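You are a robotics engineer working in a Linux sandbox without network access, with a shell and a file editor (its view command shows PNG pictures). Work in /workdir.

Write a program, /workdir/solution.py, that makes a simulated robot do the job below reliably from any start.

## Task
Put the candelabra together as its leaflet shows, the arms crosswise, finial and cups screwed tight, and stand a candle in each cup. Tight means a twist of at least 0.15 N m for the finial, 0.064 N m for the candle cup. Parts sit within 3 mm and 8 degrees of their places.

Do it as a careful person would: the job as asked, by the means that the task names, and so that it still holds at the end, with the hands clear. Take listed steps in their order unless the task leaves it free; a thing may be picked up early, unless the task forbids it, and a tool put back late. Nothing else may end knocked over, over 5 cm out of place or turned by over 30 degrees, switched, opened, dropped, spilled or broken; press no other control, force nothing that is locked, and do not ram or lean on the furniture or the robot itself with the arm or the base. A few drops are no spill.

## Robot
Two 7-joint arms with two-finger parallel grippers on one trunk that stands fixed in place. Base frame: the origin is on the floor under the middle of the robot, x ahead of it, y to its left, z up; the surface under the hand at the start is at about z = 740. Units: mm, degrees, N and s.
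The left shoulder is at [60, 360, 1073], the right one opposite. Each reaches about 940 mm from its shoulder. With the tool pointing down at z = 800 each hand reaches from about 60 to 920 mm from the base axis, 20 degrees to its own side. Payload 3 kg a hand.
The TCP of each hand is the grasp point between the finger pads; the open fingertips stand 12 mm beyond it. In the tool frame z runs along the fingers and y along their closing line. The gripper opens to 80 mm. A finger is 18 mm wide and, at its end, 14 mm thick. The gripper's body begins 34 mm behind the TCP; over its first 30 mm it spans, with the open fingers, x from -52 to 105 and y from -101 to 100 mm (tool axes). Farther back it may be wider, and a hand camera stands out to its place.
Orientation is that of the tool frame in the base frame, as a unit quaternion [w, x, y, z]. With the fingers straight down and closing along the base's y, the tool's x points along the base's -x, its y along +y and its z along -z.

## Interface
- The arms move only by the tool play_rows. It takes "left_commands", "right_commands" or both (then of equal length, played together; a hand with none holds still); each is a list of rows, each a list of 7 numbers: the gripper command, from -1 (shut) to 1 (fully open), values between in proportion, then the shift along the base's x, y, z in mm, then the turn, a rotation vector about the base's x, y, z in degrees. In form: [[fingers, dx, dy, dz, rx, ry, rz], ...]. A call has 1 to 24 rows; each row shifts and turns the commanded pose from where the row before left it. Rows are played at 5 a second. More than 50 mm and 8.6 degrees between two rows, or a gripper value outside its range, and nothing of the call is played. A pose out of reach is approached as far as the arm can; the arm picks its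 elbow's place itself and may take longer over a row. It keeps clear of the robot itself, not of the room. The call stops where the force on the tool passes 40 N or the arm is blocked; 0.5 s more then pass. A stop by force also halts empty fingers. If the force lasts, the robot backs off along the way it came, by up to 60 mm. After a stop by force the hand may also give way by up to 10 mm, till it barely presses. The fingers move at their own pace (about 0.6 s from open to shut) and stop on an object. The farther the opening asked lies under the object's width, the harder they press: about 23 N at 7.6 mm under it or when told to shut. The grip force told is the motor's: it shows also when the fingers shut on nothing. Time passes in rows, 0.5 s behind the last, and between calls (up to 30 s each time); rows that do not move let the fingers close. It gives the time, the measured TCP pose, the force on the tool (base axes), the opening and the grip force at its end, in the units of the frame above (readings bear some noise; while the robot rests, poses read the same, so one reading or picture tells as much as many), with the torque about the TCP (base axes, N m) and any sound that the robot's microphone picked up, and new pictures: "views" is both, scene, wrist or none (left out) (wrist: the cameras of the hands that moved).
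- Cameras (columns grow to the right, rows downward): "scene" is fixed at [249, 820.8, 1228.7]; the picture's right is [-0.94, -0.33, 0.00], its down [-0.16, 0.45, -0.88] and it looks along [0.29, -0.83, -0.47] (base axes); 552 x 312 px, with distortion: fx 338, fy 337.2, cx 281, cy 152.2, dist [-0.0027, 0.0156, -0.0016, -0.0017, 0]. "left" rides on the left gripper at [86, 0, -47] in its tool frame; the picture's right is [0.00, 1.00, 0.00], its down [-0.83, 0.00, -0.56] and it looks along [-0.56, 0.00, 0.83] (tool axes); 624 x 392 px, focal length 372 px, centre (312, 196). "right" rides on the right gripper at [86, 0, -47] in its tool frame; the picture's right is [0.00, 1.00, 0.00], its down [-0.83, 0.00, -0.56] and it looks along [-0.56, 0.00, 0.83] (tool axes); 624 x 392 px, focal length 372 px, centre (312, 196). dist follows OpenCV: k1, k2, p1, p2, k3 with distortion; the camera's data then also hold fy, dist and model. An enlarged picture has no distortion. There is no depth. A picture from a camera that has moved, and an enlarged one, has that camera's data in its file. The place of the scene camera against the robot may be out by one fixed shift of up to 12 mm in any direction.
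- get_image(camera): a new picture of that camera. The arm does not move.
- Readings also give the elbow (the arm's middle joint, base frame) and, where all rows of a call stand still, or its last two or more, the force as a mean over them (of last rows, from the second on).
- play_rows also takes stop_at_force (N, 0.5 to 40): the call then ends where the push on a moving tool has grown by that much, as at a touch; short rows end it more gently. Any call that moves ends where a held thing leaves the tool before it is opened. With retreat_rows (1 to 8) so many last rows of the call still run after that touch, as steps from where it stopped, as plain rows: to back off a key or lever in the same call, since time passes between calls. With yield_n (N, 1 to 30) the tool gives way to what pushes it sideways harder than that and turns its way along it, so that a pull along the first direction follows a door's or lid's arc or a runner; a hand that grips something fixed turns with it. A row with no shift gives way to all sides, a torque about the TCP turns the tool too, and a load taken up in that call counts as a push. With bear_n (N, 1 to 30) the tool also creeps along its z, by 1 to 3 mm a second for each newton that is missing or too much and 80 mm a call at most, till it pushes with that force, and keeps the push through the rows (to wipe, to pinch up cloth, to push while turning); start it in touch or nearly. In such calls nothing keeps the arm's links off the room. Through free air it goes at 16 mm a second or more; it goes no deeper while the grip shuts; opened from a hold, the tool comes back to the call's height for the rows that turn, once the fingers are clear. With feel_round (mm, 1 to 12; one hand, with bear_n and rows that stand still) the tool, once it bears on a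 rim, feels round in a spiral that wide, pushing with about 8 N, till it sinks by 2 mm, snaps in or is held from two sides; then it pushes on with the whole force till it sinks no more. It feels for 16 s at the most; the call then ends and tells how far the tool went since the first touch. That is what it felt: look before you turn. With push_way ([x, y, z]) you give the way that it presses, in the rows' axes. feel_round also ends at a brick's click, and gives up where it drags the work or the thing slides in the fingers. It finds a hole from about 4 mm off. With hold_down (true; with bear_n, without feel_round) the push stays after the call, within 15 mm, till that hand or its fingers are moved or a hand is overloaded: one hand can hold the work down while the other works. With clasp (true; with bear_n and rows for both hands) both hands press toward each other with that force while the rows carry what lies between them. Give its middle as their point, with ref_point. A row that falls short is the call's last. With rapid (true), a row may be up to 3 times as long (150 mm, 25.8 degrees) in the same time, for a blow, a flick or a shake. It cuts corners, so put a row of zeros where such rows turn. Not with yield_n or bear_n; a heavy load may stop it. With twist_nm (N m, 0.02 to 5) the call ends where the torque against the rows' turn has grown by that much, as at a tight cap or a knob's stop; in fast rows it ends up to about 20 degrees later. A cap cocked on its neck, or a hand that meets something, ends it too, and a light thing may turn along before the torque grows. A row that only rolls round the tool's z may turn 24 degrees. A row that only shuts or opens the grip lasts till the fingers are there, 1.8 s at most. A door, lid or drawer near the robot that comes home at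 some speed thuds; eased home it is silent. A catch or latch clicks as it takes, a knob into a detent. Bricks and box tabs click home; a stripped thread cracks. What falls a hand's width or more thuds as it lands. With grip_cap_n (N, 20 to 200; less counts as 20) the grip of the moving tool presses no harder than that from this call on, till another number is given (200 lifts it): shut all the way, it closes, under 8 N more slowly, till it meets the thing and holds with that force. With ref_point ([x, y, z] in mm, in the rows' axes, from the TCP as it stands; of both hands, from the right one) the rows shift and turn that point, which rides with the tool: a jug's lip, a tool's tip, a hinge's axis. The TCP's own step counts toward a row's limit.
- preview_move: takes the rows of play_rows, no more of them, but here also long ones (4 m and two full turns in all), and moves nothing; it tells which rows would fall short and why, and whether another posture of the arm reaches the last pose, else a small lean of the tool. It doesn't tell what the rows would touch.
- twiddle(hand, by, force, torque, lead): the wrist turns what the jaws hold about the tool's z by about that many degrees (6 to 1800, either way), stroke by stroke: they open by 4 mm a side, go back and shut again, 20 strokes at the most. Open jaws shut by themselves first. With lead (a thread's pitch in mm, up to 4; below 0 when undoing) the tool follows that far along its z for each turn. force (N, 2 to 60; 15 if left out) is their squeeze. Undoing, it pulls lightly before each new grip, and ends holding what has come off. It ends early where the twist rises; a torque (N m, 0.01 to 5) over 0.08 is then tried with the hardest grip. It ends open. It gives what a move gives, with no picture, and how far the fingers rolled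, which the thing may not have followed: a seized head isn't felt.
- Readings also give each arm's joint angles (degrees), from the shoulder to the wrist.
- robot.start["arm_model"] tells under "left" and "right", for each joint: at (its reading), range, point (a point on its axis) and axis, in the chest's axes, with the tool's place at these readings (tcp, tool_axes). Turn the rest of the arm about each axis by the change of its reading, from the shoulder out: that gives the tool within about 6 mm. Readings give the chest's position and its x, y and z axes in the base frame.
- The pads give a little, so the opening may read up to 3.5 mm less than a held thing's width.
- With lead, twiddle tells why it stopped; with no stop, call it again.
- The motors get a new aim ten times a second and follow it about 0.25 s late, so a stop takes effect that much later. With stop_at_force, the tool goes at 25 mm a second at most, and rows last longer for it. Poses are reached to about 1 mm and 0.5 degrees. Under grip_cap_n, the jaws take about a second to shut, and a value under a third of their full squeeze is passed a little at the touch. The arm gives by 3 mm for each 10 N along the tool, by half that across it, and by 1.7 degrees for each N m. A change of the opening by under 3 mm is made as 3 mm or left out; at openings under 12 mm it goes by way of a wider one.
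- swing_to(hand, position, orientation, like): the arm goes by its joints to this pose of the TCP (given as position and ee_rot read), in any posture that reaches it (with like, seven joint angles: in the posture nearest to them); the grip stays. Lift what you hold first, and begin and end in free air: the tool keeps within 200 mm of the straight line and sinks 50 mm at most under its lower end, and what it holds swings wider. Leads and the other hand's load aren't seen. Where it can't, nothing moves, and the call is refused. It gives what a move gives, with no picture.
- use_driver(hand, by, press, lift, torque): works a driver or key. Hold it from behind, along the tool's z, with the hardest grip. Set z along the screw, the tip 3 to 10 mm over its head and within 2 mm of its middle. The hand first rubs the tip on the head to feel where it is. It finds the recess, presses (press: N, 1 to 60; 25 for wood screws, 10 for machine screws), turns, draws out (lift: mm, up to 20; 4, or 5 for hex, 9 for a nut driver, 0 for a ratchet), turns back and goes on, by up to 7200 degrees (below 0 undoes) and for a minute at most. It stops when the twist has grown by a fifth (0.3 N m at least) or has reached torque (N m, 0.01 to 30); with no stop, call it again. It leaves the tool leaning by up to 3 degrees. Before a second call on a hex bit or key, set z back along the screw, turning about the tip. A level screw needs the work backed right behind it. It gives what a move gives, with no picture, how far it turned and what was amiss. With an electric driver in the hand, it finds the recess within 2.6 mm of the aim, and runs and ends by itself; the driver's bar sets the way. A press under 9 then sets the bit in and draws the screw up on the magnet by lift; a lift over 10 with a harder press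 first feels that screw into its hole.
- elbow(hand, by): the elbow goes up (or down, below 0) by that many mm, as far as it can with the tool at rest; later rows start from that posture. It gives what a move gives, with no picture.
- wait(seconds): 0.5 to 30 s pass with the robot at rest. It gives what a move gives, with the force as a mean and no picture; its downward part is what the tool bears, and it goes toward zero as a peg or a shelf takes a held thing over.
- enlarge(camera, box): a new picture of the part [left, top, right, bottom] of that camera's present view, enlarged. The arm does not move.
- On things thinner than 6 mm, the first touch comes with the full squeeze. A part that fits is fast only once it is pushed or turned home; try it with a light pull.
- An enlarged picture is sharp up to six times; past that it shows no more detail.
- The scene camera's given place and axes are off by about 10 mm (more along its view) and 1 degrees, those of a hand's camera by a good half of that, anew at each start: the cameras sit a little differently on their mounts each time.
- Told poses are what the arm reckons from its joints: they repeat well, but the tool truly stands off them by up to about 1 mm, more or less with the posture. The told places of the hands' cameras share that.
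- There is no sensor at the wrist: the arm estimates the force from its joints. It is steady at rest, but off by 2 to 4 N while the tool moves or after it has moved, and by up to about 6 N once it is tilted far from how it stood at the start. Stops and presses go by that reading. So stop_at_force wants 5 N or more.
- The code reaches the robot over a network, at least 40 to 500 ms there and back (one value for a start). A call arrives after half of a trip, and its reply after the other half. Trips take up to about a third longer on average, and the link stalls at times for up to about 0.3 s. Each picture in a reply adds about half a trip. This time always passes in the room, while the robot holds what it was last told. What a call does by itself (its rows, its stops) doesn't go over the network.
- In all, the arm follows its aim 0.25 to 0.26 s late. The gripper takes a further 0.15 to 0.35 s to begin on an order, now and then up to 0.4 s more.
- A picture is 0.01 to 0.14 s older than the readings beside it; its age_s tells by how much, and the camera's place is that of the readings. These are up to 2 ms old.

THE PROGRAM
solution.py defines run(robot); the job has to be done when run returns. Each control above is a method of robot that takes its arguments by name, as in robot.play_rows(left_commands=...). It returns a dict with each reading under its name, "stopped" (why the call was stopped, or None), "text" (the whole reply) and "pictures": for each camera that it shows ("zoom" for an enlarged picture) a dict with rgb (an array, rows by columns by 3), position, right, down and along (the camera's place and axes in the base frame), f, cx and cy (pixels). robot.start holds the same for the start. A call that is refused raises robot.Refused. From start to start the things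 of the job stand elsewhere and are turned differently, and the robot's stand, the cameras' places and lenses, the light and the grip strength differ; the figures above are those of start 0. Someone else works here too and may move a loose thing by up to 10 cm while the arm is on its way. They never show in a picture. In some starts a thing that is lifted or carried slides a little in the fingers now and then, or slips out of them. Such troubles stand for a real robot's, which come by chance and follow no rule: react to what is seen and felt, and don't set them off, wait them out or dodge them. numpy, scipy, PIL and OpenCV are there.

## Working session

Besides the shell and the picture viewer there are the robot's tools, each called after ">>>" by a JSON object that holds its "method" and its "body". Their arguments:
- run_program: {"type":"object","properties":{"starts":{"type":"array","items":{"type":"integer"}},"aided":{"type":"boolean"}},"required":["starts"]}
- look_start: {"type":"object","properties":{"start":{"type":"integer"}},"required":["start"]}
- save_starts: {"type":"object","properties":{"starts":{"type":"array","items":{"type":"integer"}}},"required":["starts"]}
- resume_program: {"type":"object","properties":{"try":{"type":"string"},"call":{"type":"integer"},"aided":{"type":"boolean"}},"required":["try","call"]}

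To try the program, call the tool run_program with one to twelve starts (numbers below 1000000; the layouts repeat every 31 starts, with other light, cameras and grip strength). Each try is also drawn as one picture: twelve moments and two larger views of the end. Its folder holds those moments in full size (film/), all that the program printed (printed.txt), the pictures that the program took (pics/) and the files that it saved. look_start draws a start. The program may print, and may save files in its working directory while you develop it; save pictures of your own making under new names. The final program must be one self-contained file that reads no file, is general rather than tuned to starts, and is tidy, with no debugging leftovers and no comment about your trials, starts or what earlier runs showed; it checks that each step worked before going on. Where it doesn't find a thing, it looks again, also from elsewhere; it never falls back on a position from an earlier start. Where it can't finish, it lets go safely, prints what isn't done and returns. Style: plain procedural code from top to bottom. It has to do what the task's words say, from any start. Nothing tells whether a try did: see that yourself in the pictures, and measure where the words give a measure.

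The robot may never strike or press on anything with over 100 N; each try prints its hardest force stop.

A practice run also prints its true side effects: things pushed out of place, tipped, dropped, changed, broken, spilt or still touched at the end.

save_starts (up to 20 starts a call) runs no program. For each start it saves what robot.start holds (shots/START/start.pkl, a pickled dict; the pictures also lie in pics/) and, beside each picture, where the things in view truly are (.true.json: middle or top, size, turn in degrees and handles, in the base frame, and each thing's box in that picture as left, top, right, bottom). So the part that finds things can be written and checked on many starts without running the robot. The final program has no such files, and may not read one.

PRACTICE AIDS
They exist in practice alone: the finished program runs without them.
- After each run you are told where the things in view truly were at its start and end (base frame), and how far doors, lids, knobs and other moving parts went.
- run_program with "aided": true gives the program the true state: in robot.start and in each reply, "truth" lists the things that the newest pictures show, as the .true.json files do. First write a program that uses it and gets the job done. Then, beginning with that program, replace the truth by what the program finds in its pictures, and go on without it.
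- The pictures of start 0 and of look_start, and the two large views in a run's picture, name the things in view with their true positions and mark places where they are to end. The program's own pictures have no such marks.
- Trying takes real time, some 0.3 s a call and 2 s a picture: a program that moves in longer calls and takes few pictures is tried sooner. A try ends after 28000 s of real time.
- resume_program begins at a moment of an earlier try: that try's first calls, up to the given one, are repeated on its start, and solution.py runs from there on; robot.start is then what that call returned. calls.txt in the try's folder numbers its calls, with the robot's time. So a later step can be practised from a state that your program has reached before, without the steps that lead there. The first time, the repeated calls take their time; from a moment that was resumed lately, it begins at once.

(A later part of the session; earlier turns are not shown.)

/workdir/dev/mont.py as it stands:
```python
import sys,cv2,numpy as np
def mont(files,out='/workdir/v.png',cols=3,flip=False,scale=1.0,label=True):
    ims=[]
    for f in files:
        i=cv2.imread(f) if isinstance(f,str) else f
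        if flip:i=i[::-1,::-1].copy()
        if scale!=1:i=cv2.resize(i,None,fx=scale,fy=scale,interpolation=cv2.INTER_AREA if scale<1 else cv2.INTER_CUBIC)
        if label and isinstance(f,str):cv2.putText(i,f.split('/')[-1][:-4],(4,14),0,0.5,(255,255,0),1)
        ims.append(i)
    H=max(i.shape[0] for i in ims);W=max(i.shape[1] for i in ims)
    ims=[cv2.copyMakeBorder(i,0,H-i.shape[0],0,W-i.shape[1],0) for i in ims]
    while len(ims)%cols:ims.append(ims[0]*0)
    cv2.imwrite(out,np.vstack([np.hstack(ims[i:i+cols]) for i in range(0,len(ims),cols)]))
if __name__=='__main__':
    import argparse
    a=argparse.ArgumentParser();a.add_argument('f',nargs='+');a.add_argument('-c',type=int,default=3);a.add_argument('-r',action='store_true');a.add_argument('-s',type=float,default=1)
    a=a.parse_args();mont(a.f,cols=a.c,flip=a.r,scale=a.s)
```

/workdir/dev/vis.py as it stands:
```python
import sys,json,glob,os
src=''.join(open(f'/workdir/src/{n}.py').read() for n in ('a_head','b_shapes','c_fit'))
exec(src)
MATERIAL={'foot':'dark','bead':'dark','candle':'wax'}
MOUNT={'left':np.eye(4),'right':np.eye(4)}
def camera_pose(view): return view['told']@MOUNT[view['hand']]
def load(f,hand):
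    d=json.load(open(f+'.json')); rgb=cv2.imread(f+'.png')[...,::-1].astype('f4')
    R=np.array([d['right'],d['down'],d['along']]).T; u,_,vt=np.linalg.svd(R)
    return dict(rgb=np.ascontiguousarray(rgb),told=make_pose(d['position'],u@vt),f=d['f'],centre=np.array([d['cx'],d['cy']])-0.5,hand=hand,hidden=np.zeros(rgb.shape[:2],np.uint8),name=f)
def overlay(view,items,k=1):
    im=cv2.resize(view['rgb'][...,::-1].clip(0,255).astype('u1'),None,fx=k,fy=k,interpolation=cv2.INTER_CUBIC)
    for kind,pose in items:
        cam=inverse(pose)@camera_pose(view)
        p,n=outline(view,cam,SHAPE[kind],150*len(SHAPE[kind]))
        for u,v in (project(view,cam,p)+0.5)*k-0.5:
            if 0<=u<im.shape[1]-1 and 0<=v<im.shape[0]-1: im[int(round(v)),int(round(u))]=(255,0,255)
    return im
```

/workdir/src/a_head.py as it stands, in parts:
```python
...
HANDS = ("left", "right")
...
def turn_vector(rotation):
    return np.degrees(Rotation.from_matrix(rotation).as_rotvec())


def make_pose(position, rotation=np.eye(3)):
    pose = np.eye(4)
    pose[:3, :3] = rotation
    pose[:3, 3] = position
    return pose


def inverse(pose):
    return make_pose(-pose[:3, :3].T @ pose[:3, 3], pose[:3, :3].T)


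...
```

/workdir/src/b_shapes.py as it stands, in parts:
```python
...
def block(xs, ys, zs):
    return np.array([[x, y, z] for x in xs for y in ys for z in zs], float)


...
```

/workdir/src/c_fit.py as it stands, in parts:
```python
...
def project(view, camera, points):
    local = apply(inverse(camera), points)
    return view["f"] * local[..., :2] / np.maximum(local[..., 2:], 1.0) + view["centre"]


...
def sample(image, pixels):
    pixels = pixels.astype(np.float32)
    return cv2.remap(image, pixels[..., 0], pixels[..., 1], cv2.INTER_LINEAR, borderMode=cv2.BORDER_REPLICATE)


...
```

View /workdir/v.png

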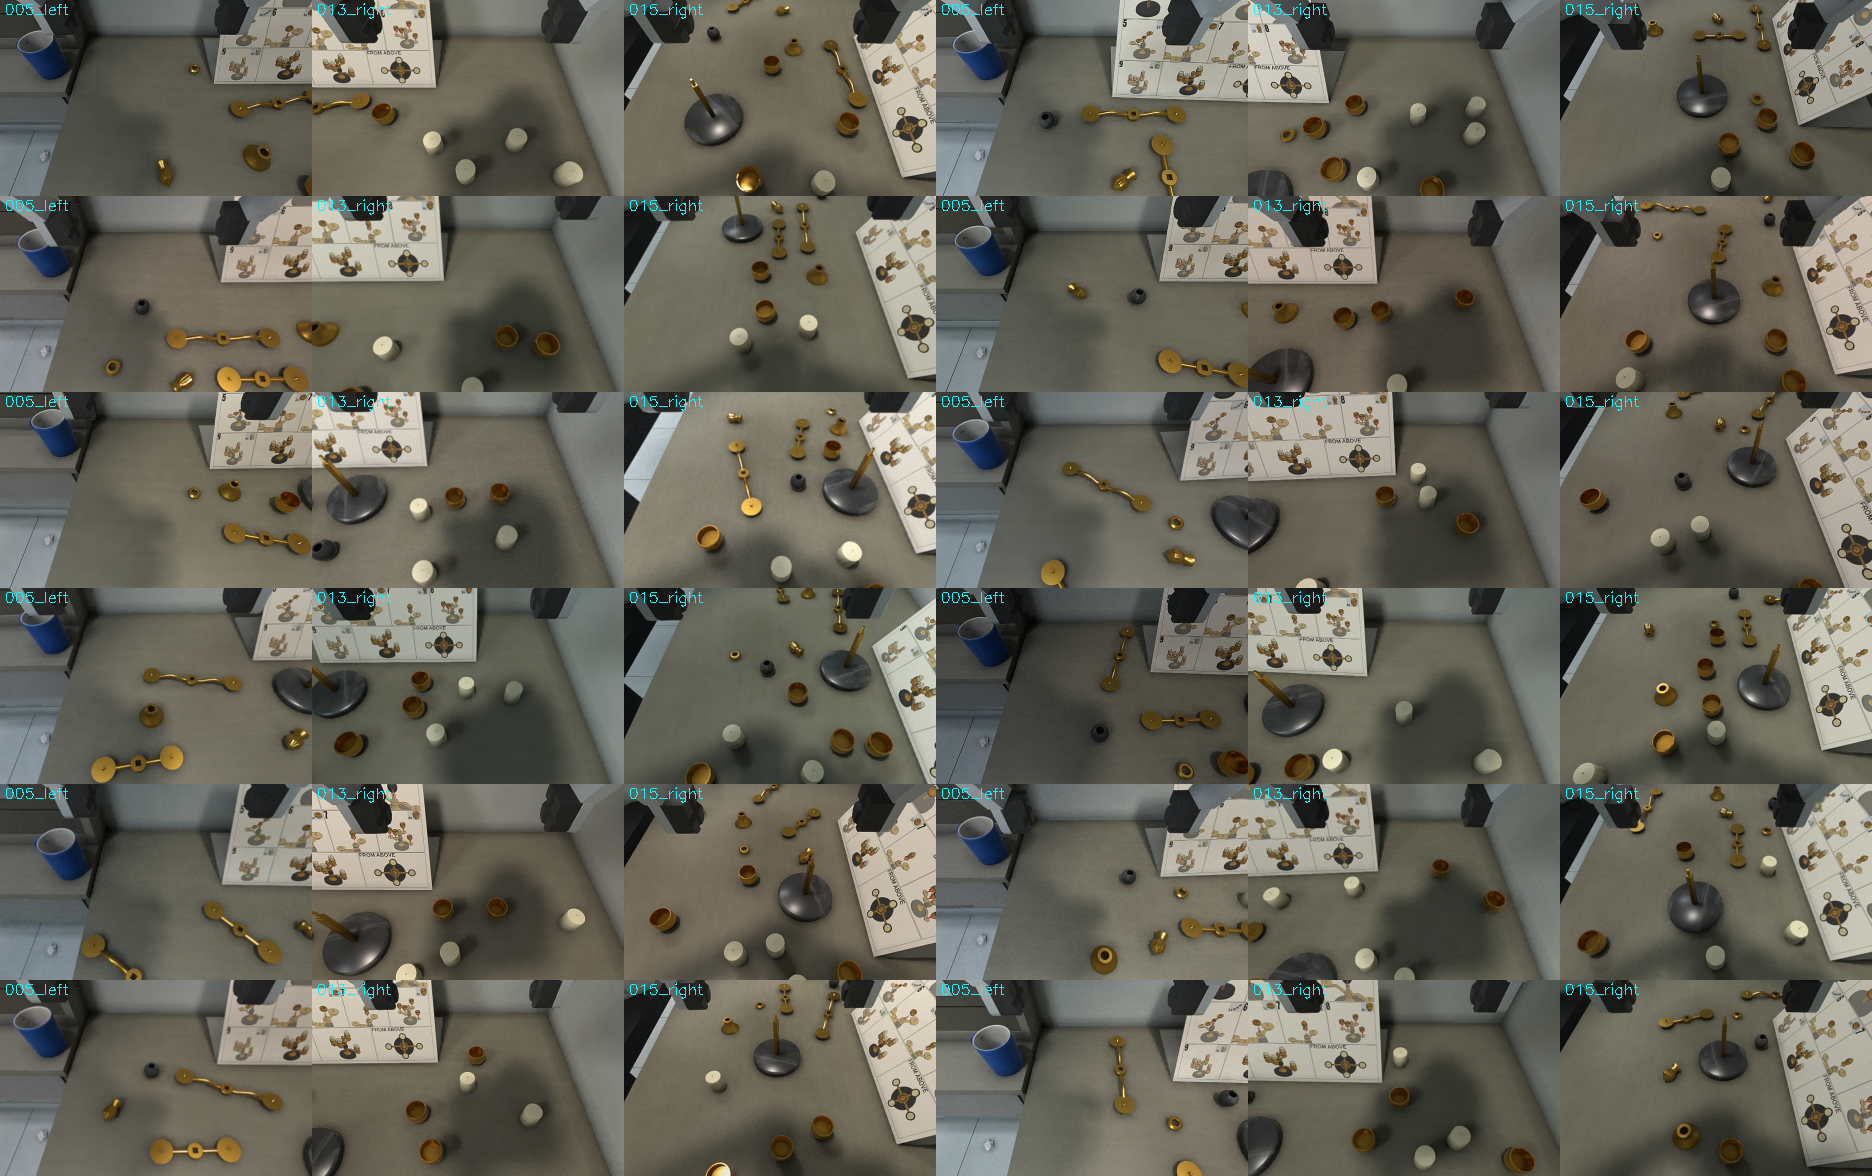

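```bash
cd /workdir; cat > dev/t1.py <<'E'
from vis import *
from mont import mont
def views(s):
    fs=sorted(glob.glob(f'/workdir/runs/011_start{s}/pics/*_left.png')+glob.glob(f'/workdir/runs/011_start{s}/pics/*_right.png'))
    return [load(f[:-4],f[:-4].split('_')[-1]) for f in fs]
X,Y=np.meshgrid(np.arange(200,1250,3.),np.arange(-800,800,3.),indexing='ij')
G=np.stack([X,Y,X*0+740],-1)
ims=[]
for s in range(12):
    acc=[]
    for v in views(s):
        rgb=v['rgb']; med=np.median(rgb[:280].reshape(-1,3),0); rgb=rgb*(100/med).astype('f4')
        v['hidden'][285:,:215]=1;v['hidden'][285:,410:]=1
        px=project(v,camera_pose(v),G)
        ok=(px[...,0]>0)&(px[...,0]<623)&(px[...,1]>0)&(px[...,1]<391)&(sample(v['hidden'],px)==0)
        r=sample(rgb,px);r[~ok]=np.nan;acc.append(r)
    m=np.nan_to_num(np.nanmedian(acc,0)).clip(0,255).astype('u1')
    ims.append(np.ascontiguousarray(m[::-1,::-1,::-1]))
mont(ims,cols=3)
E
cd dev; python3 t1.py 2>/dev/null
```

```text
(no output)
```

View /workdir/v.png

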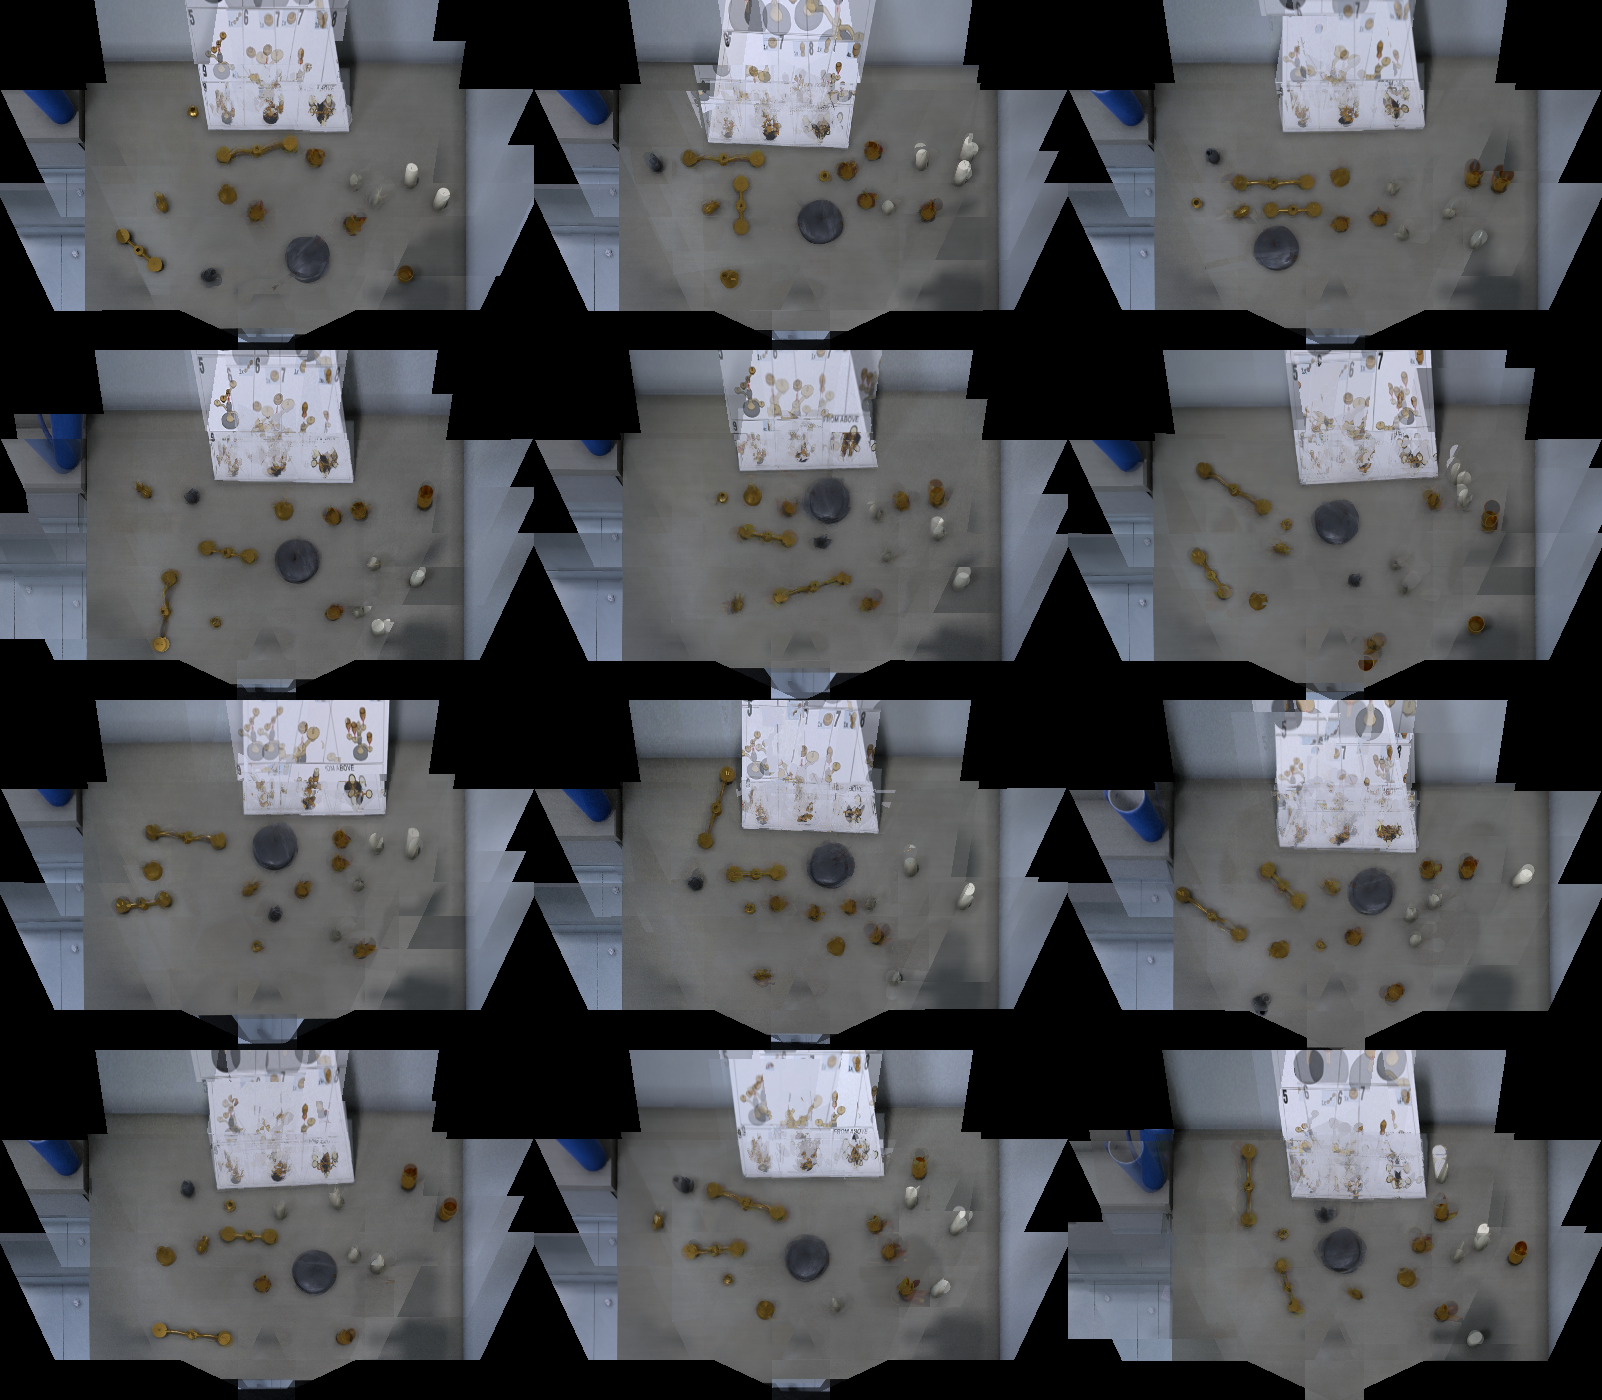

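```bash
cd /workdir; cat > dev/t2.py <<'E'
from vis import *
from mont import mont
import pickle
M,T=pickle.load(open('cal0.pkl','rb'));MOUNT.update(M)
print({h:(M[h][:3,3].round(1),turn_vector(M[h][:3,:3]).round(2)) for h in M})
CAM=make_pose([86,0,-47],np.array([[0,1,0],[-0.8261,0,-0.5635],[-0.5635,0,0.8261]]).T)
def fingers(w):
    return [np.vstack([block((-9,9),(s*w/2,s*(w/2+14)),(12,)),block((-10.5,10.5),(s*w/2,s*(w/2+26)),(-34,))]) for s in(-1,1)]
ims=[]
for h in HANDS:
    v=load('/workdir/runs/005_start0/pics/000_'+h,h)
    tool=v['told']@inverse(CAM)
    print(tool.round(3))
    SHAPE['f']=fingers(80)
    v['rgb']=v['rgb']**0.6*10
    ims.append(overlay(v,[('f',tool)],3)[750:])
mont(ims,cols=1)
E
cd dev; python3 t2.py; ls ../runs/008_start1 ../runs/007_start0 ../runs/006_start0 ../runs/010_start1; cat e7.py; cat ../runs/010_start1/printed.txt | cut -c1-420 | tail -40
```

```text
{'left': (array([-4.5, -1.9, -9.3]), array([-0.32, -0.04,  0.1 ])), 'right': (array([-2.2,  7.1,  6.9]), array([-0.25, -0.02, -0.17]))}
[[-1.000000e+00 -3.000000e-03 -0.000000e+00  4.063980e+02]
 [-3.000000e-03  1.000000e+00  1.000000e-03  5.420900e+01]
 [-0.000000e+00  1.000000e-03 -1.000000e+00  1.083801e+03]
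 [ 0.000000e+00  0.000000e+00  0.000000e+00  1.000000e+00]]
[[-1.000000e+00 -1.000000e-03 -1.000000e-03  4.598580e+02]
 [-1.000000e-03  1.000000e+00  1.000000e-03 -4.011630e+02]
 [ 1.000000e-03  1.000000e-03 -1.000000e+00  1.093327e+03]
 [ 0.000000e+00  0.000000e+00  0.000000e+00  1.000000e+00]]
../runs/006_start0:
calls.txt
film
film.png
finger_side.json
finger_side.png
hand_back.json
hand_back.png
hand_front.json
hand_front.png
hand_side.json
hand_side.png
hand_side_full.json
hand_side_full.png
pics
printed.txt
solution.py

../runs/007_start0:
calls.txt
film
film.png
pics
printed.txt
solution.py

../runs/008_start1:
calls.txt
film
film.png
pics
printed.txt
solution.py

../runs/010_start1:
calls.txt
film
film.png
pics
printed.txt
solution.py
def run(robot):
    upd(robot.start); YAW['left']=-56; G['left']=W(50)
    def full(r,h): brief(r,h)
    go(robot,'left',[450,400,1000],0,0)
    h='right'
    go(robot,h,[609,-378,900],0,0,g=W(65)); go(robot,h,[609,-378,777],0,0);upd(robot.wait(seconds=0.5))
    full(grip(robot,h,-1),h)
    go(robot,h,[609,-378,900],0,0)
    go(robot,h,[521.3,-200,900],50,0)
    go(robot,h,[521.3,-65.7,900],50,0)
    go(robot,h,[521.3,-65.7,862],50,0,views='wrist');upd(robot.wait(seconds=0.5))
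    go(robot,h,[521.3,-65.7,840],50,0,stop_at_force=6,step=2,views='wrist')
    def cup():
        T=tr(robot,None,'scene')
        return [(t['name'][-4:],t['centre'],t['yaw'],t['tilt'],t['foot_top_z'][0]) for t in T if (t['name']=='candle cup' and t['centre'][0]<560) or 'foot' in t['name']]
    def ex(r): return [l for l in r['text'].split('\n') if not l.startswith(('left_','right_','chest','time_s','left joints','right joints','stops so'))]
    print(S[h+'_position'],cup())
    for k in range(22):
        r=upd(robot.play_rows(right_commands=[[-1,0,0,0,0,0,0]]))
        t0=r[h+'_ft_torque'][2];R0=pose(h)[1]
        r=upd(robot.play_rows(right_commands=[[-1,0,0,-0.02,0,0,-10]]*10,twist_nm=0.15))
        a=np.degrees(Rot.from_matrix(pose(h)[1]@R0.T).as_rotvec()[2])
        print(k,r['time_s'],r[h+'_position'],round(a,1),'Tz',t0,r[h+'_ft_torque'][2],'F',r[h+'_ft_force'],r[h+'_grip_width'],ex(r),cup())
        if r['stopped']: break
        r=upd(robot.play_rows(right_commands=[[W(54),0,0,0,0,0,0]]))
        r=upd(robot.play_rows(right_commands=[[W(54),0,0,0,0,0,20]]*5))
    for k in range(25):
        r=upd(robot.play_rows(right_commands=[[-1,0,0,0,0,0,-2]]+[[-1,0,0,0,0,0,0]]*4))
        a=np.degrees(Rot.from_matrix(pose(h)[1]@R0.T).as_rotvec()[2])
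        print(k,round(a,1),'Tz',r[h+'_ft_torque'][2],'F',r[h+'_ft_force'],ex(r),cup())
        if a<-115:break
    r=upd(robot.play_rows(right_commands=[[W(54),0,0,0,0,0,0]]));G[h]=W(54)
    p,R=pose(h);YAW[h]=50+a
    go(robot,h,[*p[:2],960],YAW[h])
    go(robot,h,[600,-400,960],0)
    r=go(robot,h,[600,-700,960],0,stop_at_force=5,step=5);brief(r,h)
    go(robot,h,[600,-400,960],0,views='wrist')
  t 99.5 right [608.2, -378.2, 777.5] F [-0.8, -0.8, -0.7] T [-0.16, 0.0, -0.09] w 43.0 30.6 None ['stops so far: 2, the hardest at 40 N']
  t 99.5 right [608.2, -378.2, 777.5] F [-0.8, -0.8, -0.7] T [-0.16, 0.0, -0.09] w 43.0 30.6 None ['stops so far: 2, the hardest at 40 N']
stopped stopped in row 9 (right hand): the force on the tool changed by as much as was asked; the commanded pose now lies on the row's line, as far along as the tool got
[520.6, -65.9, 850.8] [('foot', [585.0, -59.0, 813.0], -85.0, 0, 740.0), (' cup', [521.0, -65.0, 833.0], 172.0, 0, 813.0)]
0 112.3 [520.8, -66.1, 851.8] -100.1 Tz -0.06 -0.12 F [-0.6, 0.0, -1.9] 43.0 [] [('foot', [585.0, -59.0, 813.0], -85.0, 0, 740.0), (' cup', [521.0, -67.0, 834.0], 72.0, 0, 814.0)]
1 119.5 [521.2, -65.3, 852.6] -100.2 Tz -0.01 -0.12 F [0.8, -0.1, 2.3] 41.9 [] [('foot', [585.0, -59.0, 812.0], -85.0, 0, 740.0), (' cup', [520.0, -64.0, 831.0], -32.0, 4, 809.0)]
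2 127.5 [521.0, -64.7, 852.4] -100.2 Tz -0.03 -0.17 F [-0.1, 0.1, 3.5] 42.6 [] [('foot', [585.0, -59.0, 812.0], -85.0, 0, 740.0), (' cup', [520.0, -63.0, 830.0], -134.0, 5, 808.0)]
3 134.4 [521.2, -65.3, 852.6] -100.2 Tz 0.01 0.07 F [-0.4, 0.0, 2.8] 42.4 [] [('foot', [585.0, -59.0, 812.0], -85.0, 0, 740.0), (' cup', [520.0, -64.0, 830.0], 122.0, 4, 809.0)]
4 140.7 [521.3, -65.4, 852.4] -32.9 Tz -0.25 -0.16 F [0.1, 0.9, 0.4] 42.1 ['stopped in row 4 (right hand): the torque grew by the amount asked; the commanded pose is now the measured one'] [('foot', [585.0, -59.0, 813.0], -85.0, 0, 740.0), (' cup', [520.0, -66.0, 828.0], 86.0, 4, 807.0)]
0 -34.3 Tz -0.14 F [0.5, 0.1, 1.0] [] [('foot', [585.0, -59.0, 813.0], -85.0, 0, 740.0), (' cup', [520.0, -66.0, 828.0], 84.0, 4, 807.0)]
1 -36.3 Tz -0.03 F [1.1, 0.0, 0.5] [] [('foot', [585.0, -59.0, 813.0], -85.0, 0, 740.0), (' cup', [520.0, -66.0, 828.0], 82.0, 4, 807.0)]
2 -38.5 Tz 0.01 F [-0.3, 0.2, 0.8] [] [('foot', [585.0, -59.0, 813.0], -85.0, 0, 740.0), (' cup', [520.0, -66.0, 828.0], 80.0, 4, 807.0)]
3 -40.4 Tz 0.01 F [-1.4, -1.9, 1.2] [] [('foot', [585.0, -59.0, 812.0], -85.0, 0, 740.0), (' cup', [520.0, -66.0, 828.0], 78.0, 4, 807.0)]
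4 -42.7 Tz 0.02 F [-1.3, -0.5, 0.3] [] [('foot', [585.0, -59.0, 813.0], -85.0, 0, 740.0), (' cup', [520.0, -66.0, 828.0], 76.0, 4, 807.0)]
5 -44.3 Tz -0.04 F [-0.3, -0.5, -0.3] [] [('foot', [585.0, -59.0, 813.0], -85.0, 0, 740.0), (' cup', [520.0, -66.0, 828.0], 74.0, 4, 807.0)]
6 -46.4 Tz -0.03 F [-2.5, -1.7, 3.1] [] [('foot', [585.0, -59.0, 812.0], -85.0, 0, 740.0), (' cup', [520.0, -65.0, 828.0], 72.0, 4, 807.0)]
7 -48.4 Tz 0.02 F [-0.1, -0.5, 3.2] [] [('foot', [585.0, -59.0, 812.0], -85.0, 0, 740.0), (' cup', [520.0, -66.0, 828.0], 70.0, 4, 807.0)]
8 -50.5 Tz 0.02 F [-0.5, -0.6, 1.2] [] [('foot', [585.0, -59.0, 813.0], -85.0, 0, 740.0), (' cup', [520.0, -65.0, 828.0], 68.0, 5, 807.0)]
9 -52.3 Tz -0.05 F [-0.6, 0.1, 2.1] [] [('foot', [585.0, -59.0, 813.0], -85.0, 0, 740.0), (' cup', [520.0, -65.0, 828.0], 66.0, 5, 807.0)]
10 -54.5 Tz -0.06 F [2.6, 0.0, 2.8] [] [('foot', [585.0, -59.0, 813.0], -85.0, 0, 740.0), (' cup', [520.0, -66.0, 828.0], 64.0, 5, 807.0)]
11 -56.2 Tz -0.01 F [1.1, -1.9, 1.5] [] [('foot', [585.0, -59.0, 813.0], -85.0, 0, 740.0), (' cup', [520.0, -65.0, 828.0], 63.0, 5, 807.0)]
12 -58.5 Tz -0.07 F [0.4, -1.1, -0.1] [] [('foot', [585.0, -59.0, 813.0], -85.0, 0, 740.0), (' cup', [520.0, -65.0, 828.0], 60.0, 5, 807.0)]
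13 -60.5 Tz -0.09 F [-0.5, 0.7, 4.5] [] [('foot', [585.0, -59.0, 812.0], -85.0, 0, 740.0), (' cup', [520.0, -65.0, 828.0], 58.0, 5, 807.0)]
14 -62.4 Tz -0.1 F [-1.2, -1.0, 0.4] [] [('foot', [585.0, -59.0, 813.0], -85.0, 0, 740.0), (' cup', [520.0, -65.0, 828.0], 56.0, 5, 807.0)]
15 -64.5 Tz -0.08 F [-3.5, -0.2, 2.5] [] [('foot', [585.0, -59.0, 812.0], -85.0, 0, 740.0), (' cup', [520.0, -65.0, 828.0], 54.0, 5, 807.0)]
16 -66.5 Tz 0.0 F [-0.1, -1.8, 4.2] [] [('foot', [585.0, -59.0, 812.0], -85.0, 0, 740.0), (' cup', [520.0, -65.0, 828.0], 52.0, 5, 807.0)]
17 -68.5 Tz -0.02 F [-2.4, -0.3, 3.7] [] [('foot', [585.0, -59.0, 812.0], -85.0, 0, 740.0), (' cup', [520.0, -65.0, 828.0], 50.0, 5, 807.0)]
18 -70.3 Tz 0.03 F [-2.6, -0.8, 4.2] [] [('foot', [585.0, -59.0, 812.0], -85.0, 0, 740.0), (' cup', [520.0, -65.0, 828.0], 49.0, 5, 807.0)]
19 -72.6 Tz 0.05 F [-0.6, -0.5, 4.2] [] [('foot', [585.0, -59.0, 812.0], -84.0, 0, 740.0), (' cup', [520.0, -65.0, 828.0], 46.0, 5, 807.0)]
20 -74.5 Tz 0.02 F [-1.4, 0.0, 4.3] [] [('foot', [585.0, -59.0, 812.0], -84.0, 0, 740.0), (' cup', [520.0, -65.0, 828.0], 44.0, 5, 807.0)]
21 -76.5 Tz -0.01 F [-1.6, -0.3, 5.0] [] [('foot', [585.0, -59.0, 812.0], -84.0, 0, 740.0), (' cup', [520.0, -64.0, 828.0], 43.0, 5, 807.0)]
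22 -78.4 Tz -0.01 F [-1.4, 0.6, 3.7] [] [('foot', [585.0, -59.0, 812.0], -84.0, 0, 740.0), (' cup', [520.0, -64.0, 828.0], 41.0, 5, 807.0)]
23 -80.3 Tz -0.01 F [-2.5, 1.2, 4.7] [] [('foot', [585.0, -59.0, 812.0], -84.0, 0, 740.0), (' cup', [520.0, -64.0, 829.0], 39.0, 5, 807.0)]
24 -82.6 Tz 0.01 F [-1.4, 0.8, 2.8] [] [('foot', [585.0, -59.0, 812.0], -84.0, 0, 740.0), (' cup', [520.0, -64.0, 829.0], 36.0, 5, 807.0)]
stopped stopped in row 23 (right hand): the force on the tool changed by as much as was asked; the commanded pose now lies on the row's line, as far along as the tool got
  t 192.9 right [600.2, -499.8, 959.3] F [-1.0, 0.4, 0.6] T [-0.08, -0.02, -0.12] w 54.2 0.2 stopped in row 23 (right hand): the force on the tool changed by as much as was asked; the commanded pose now lies on the row's line, as far along as the tool got ['stops so far: 2, the hardest at 40 N', "stopped in row 23 (right hand): the force on the tool changed by as much as was asked; the commanded pose now lies on the 
```

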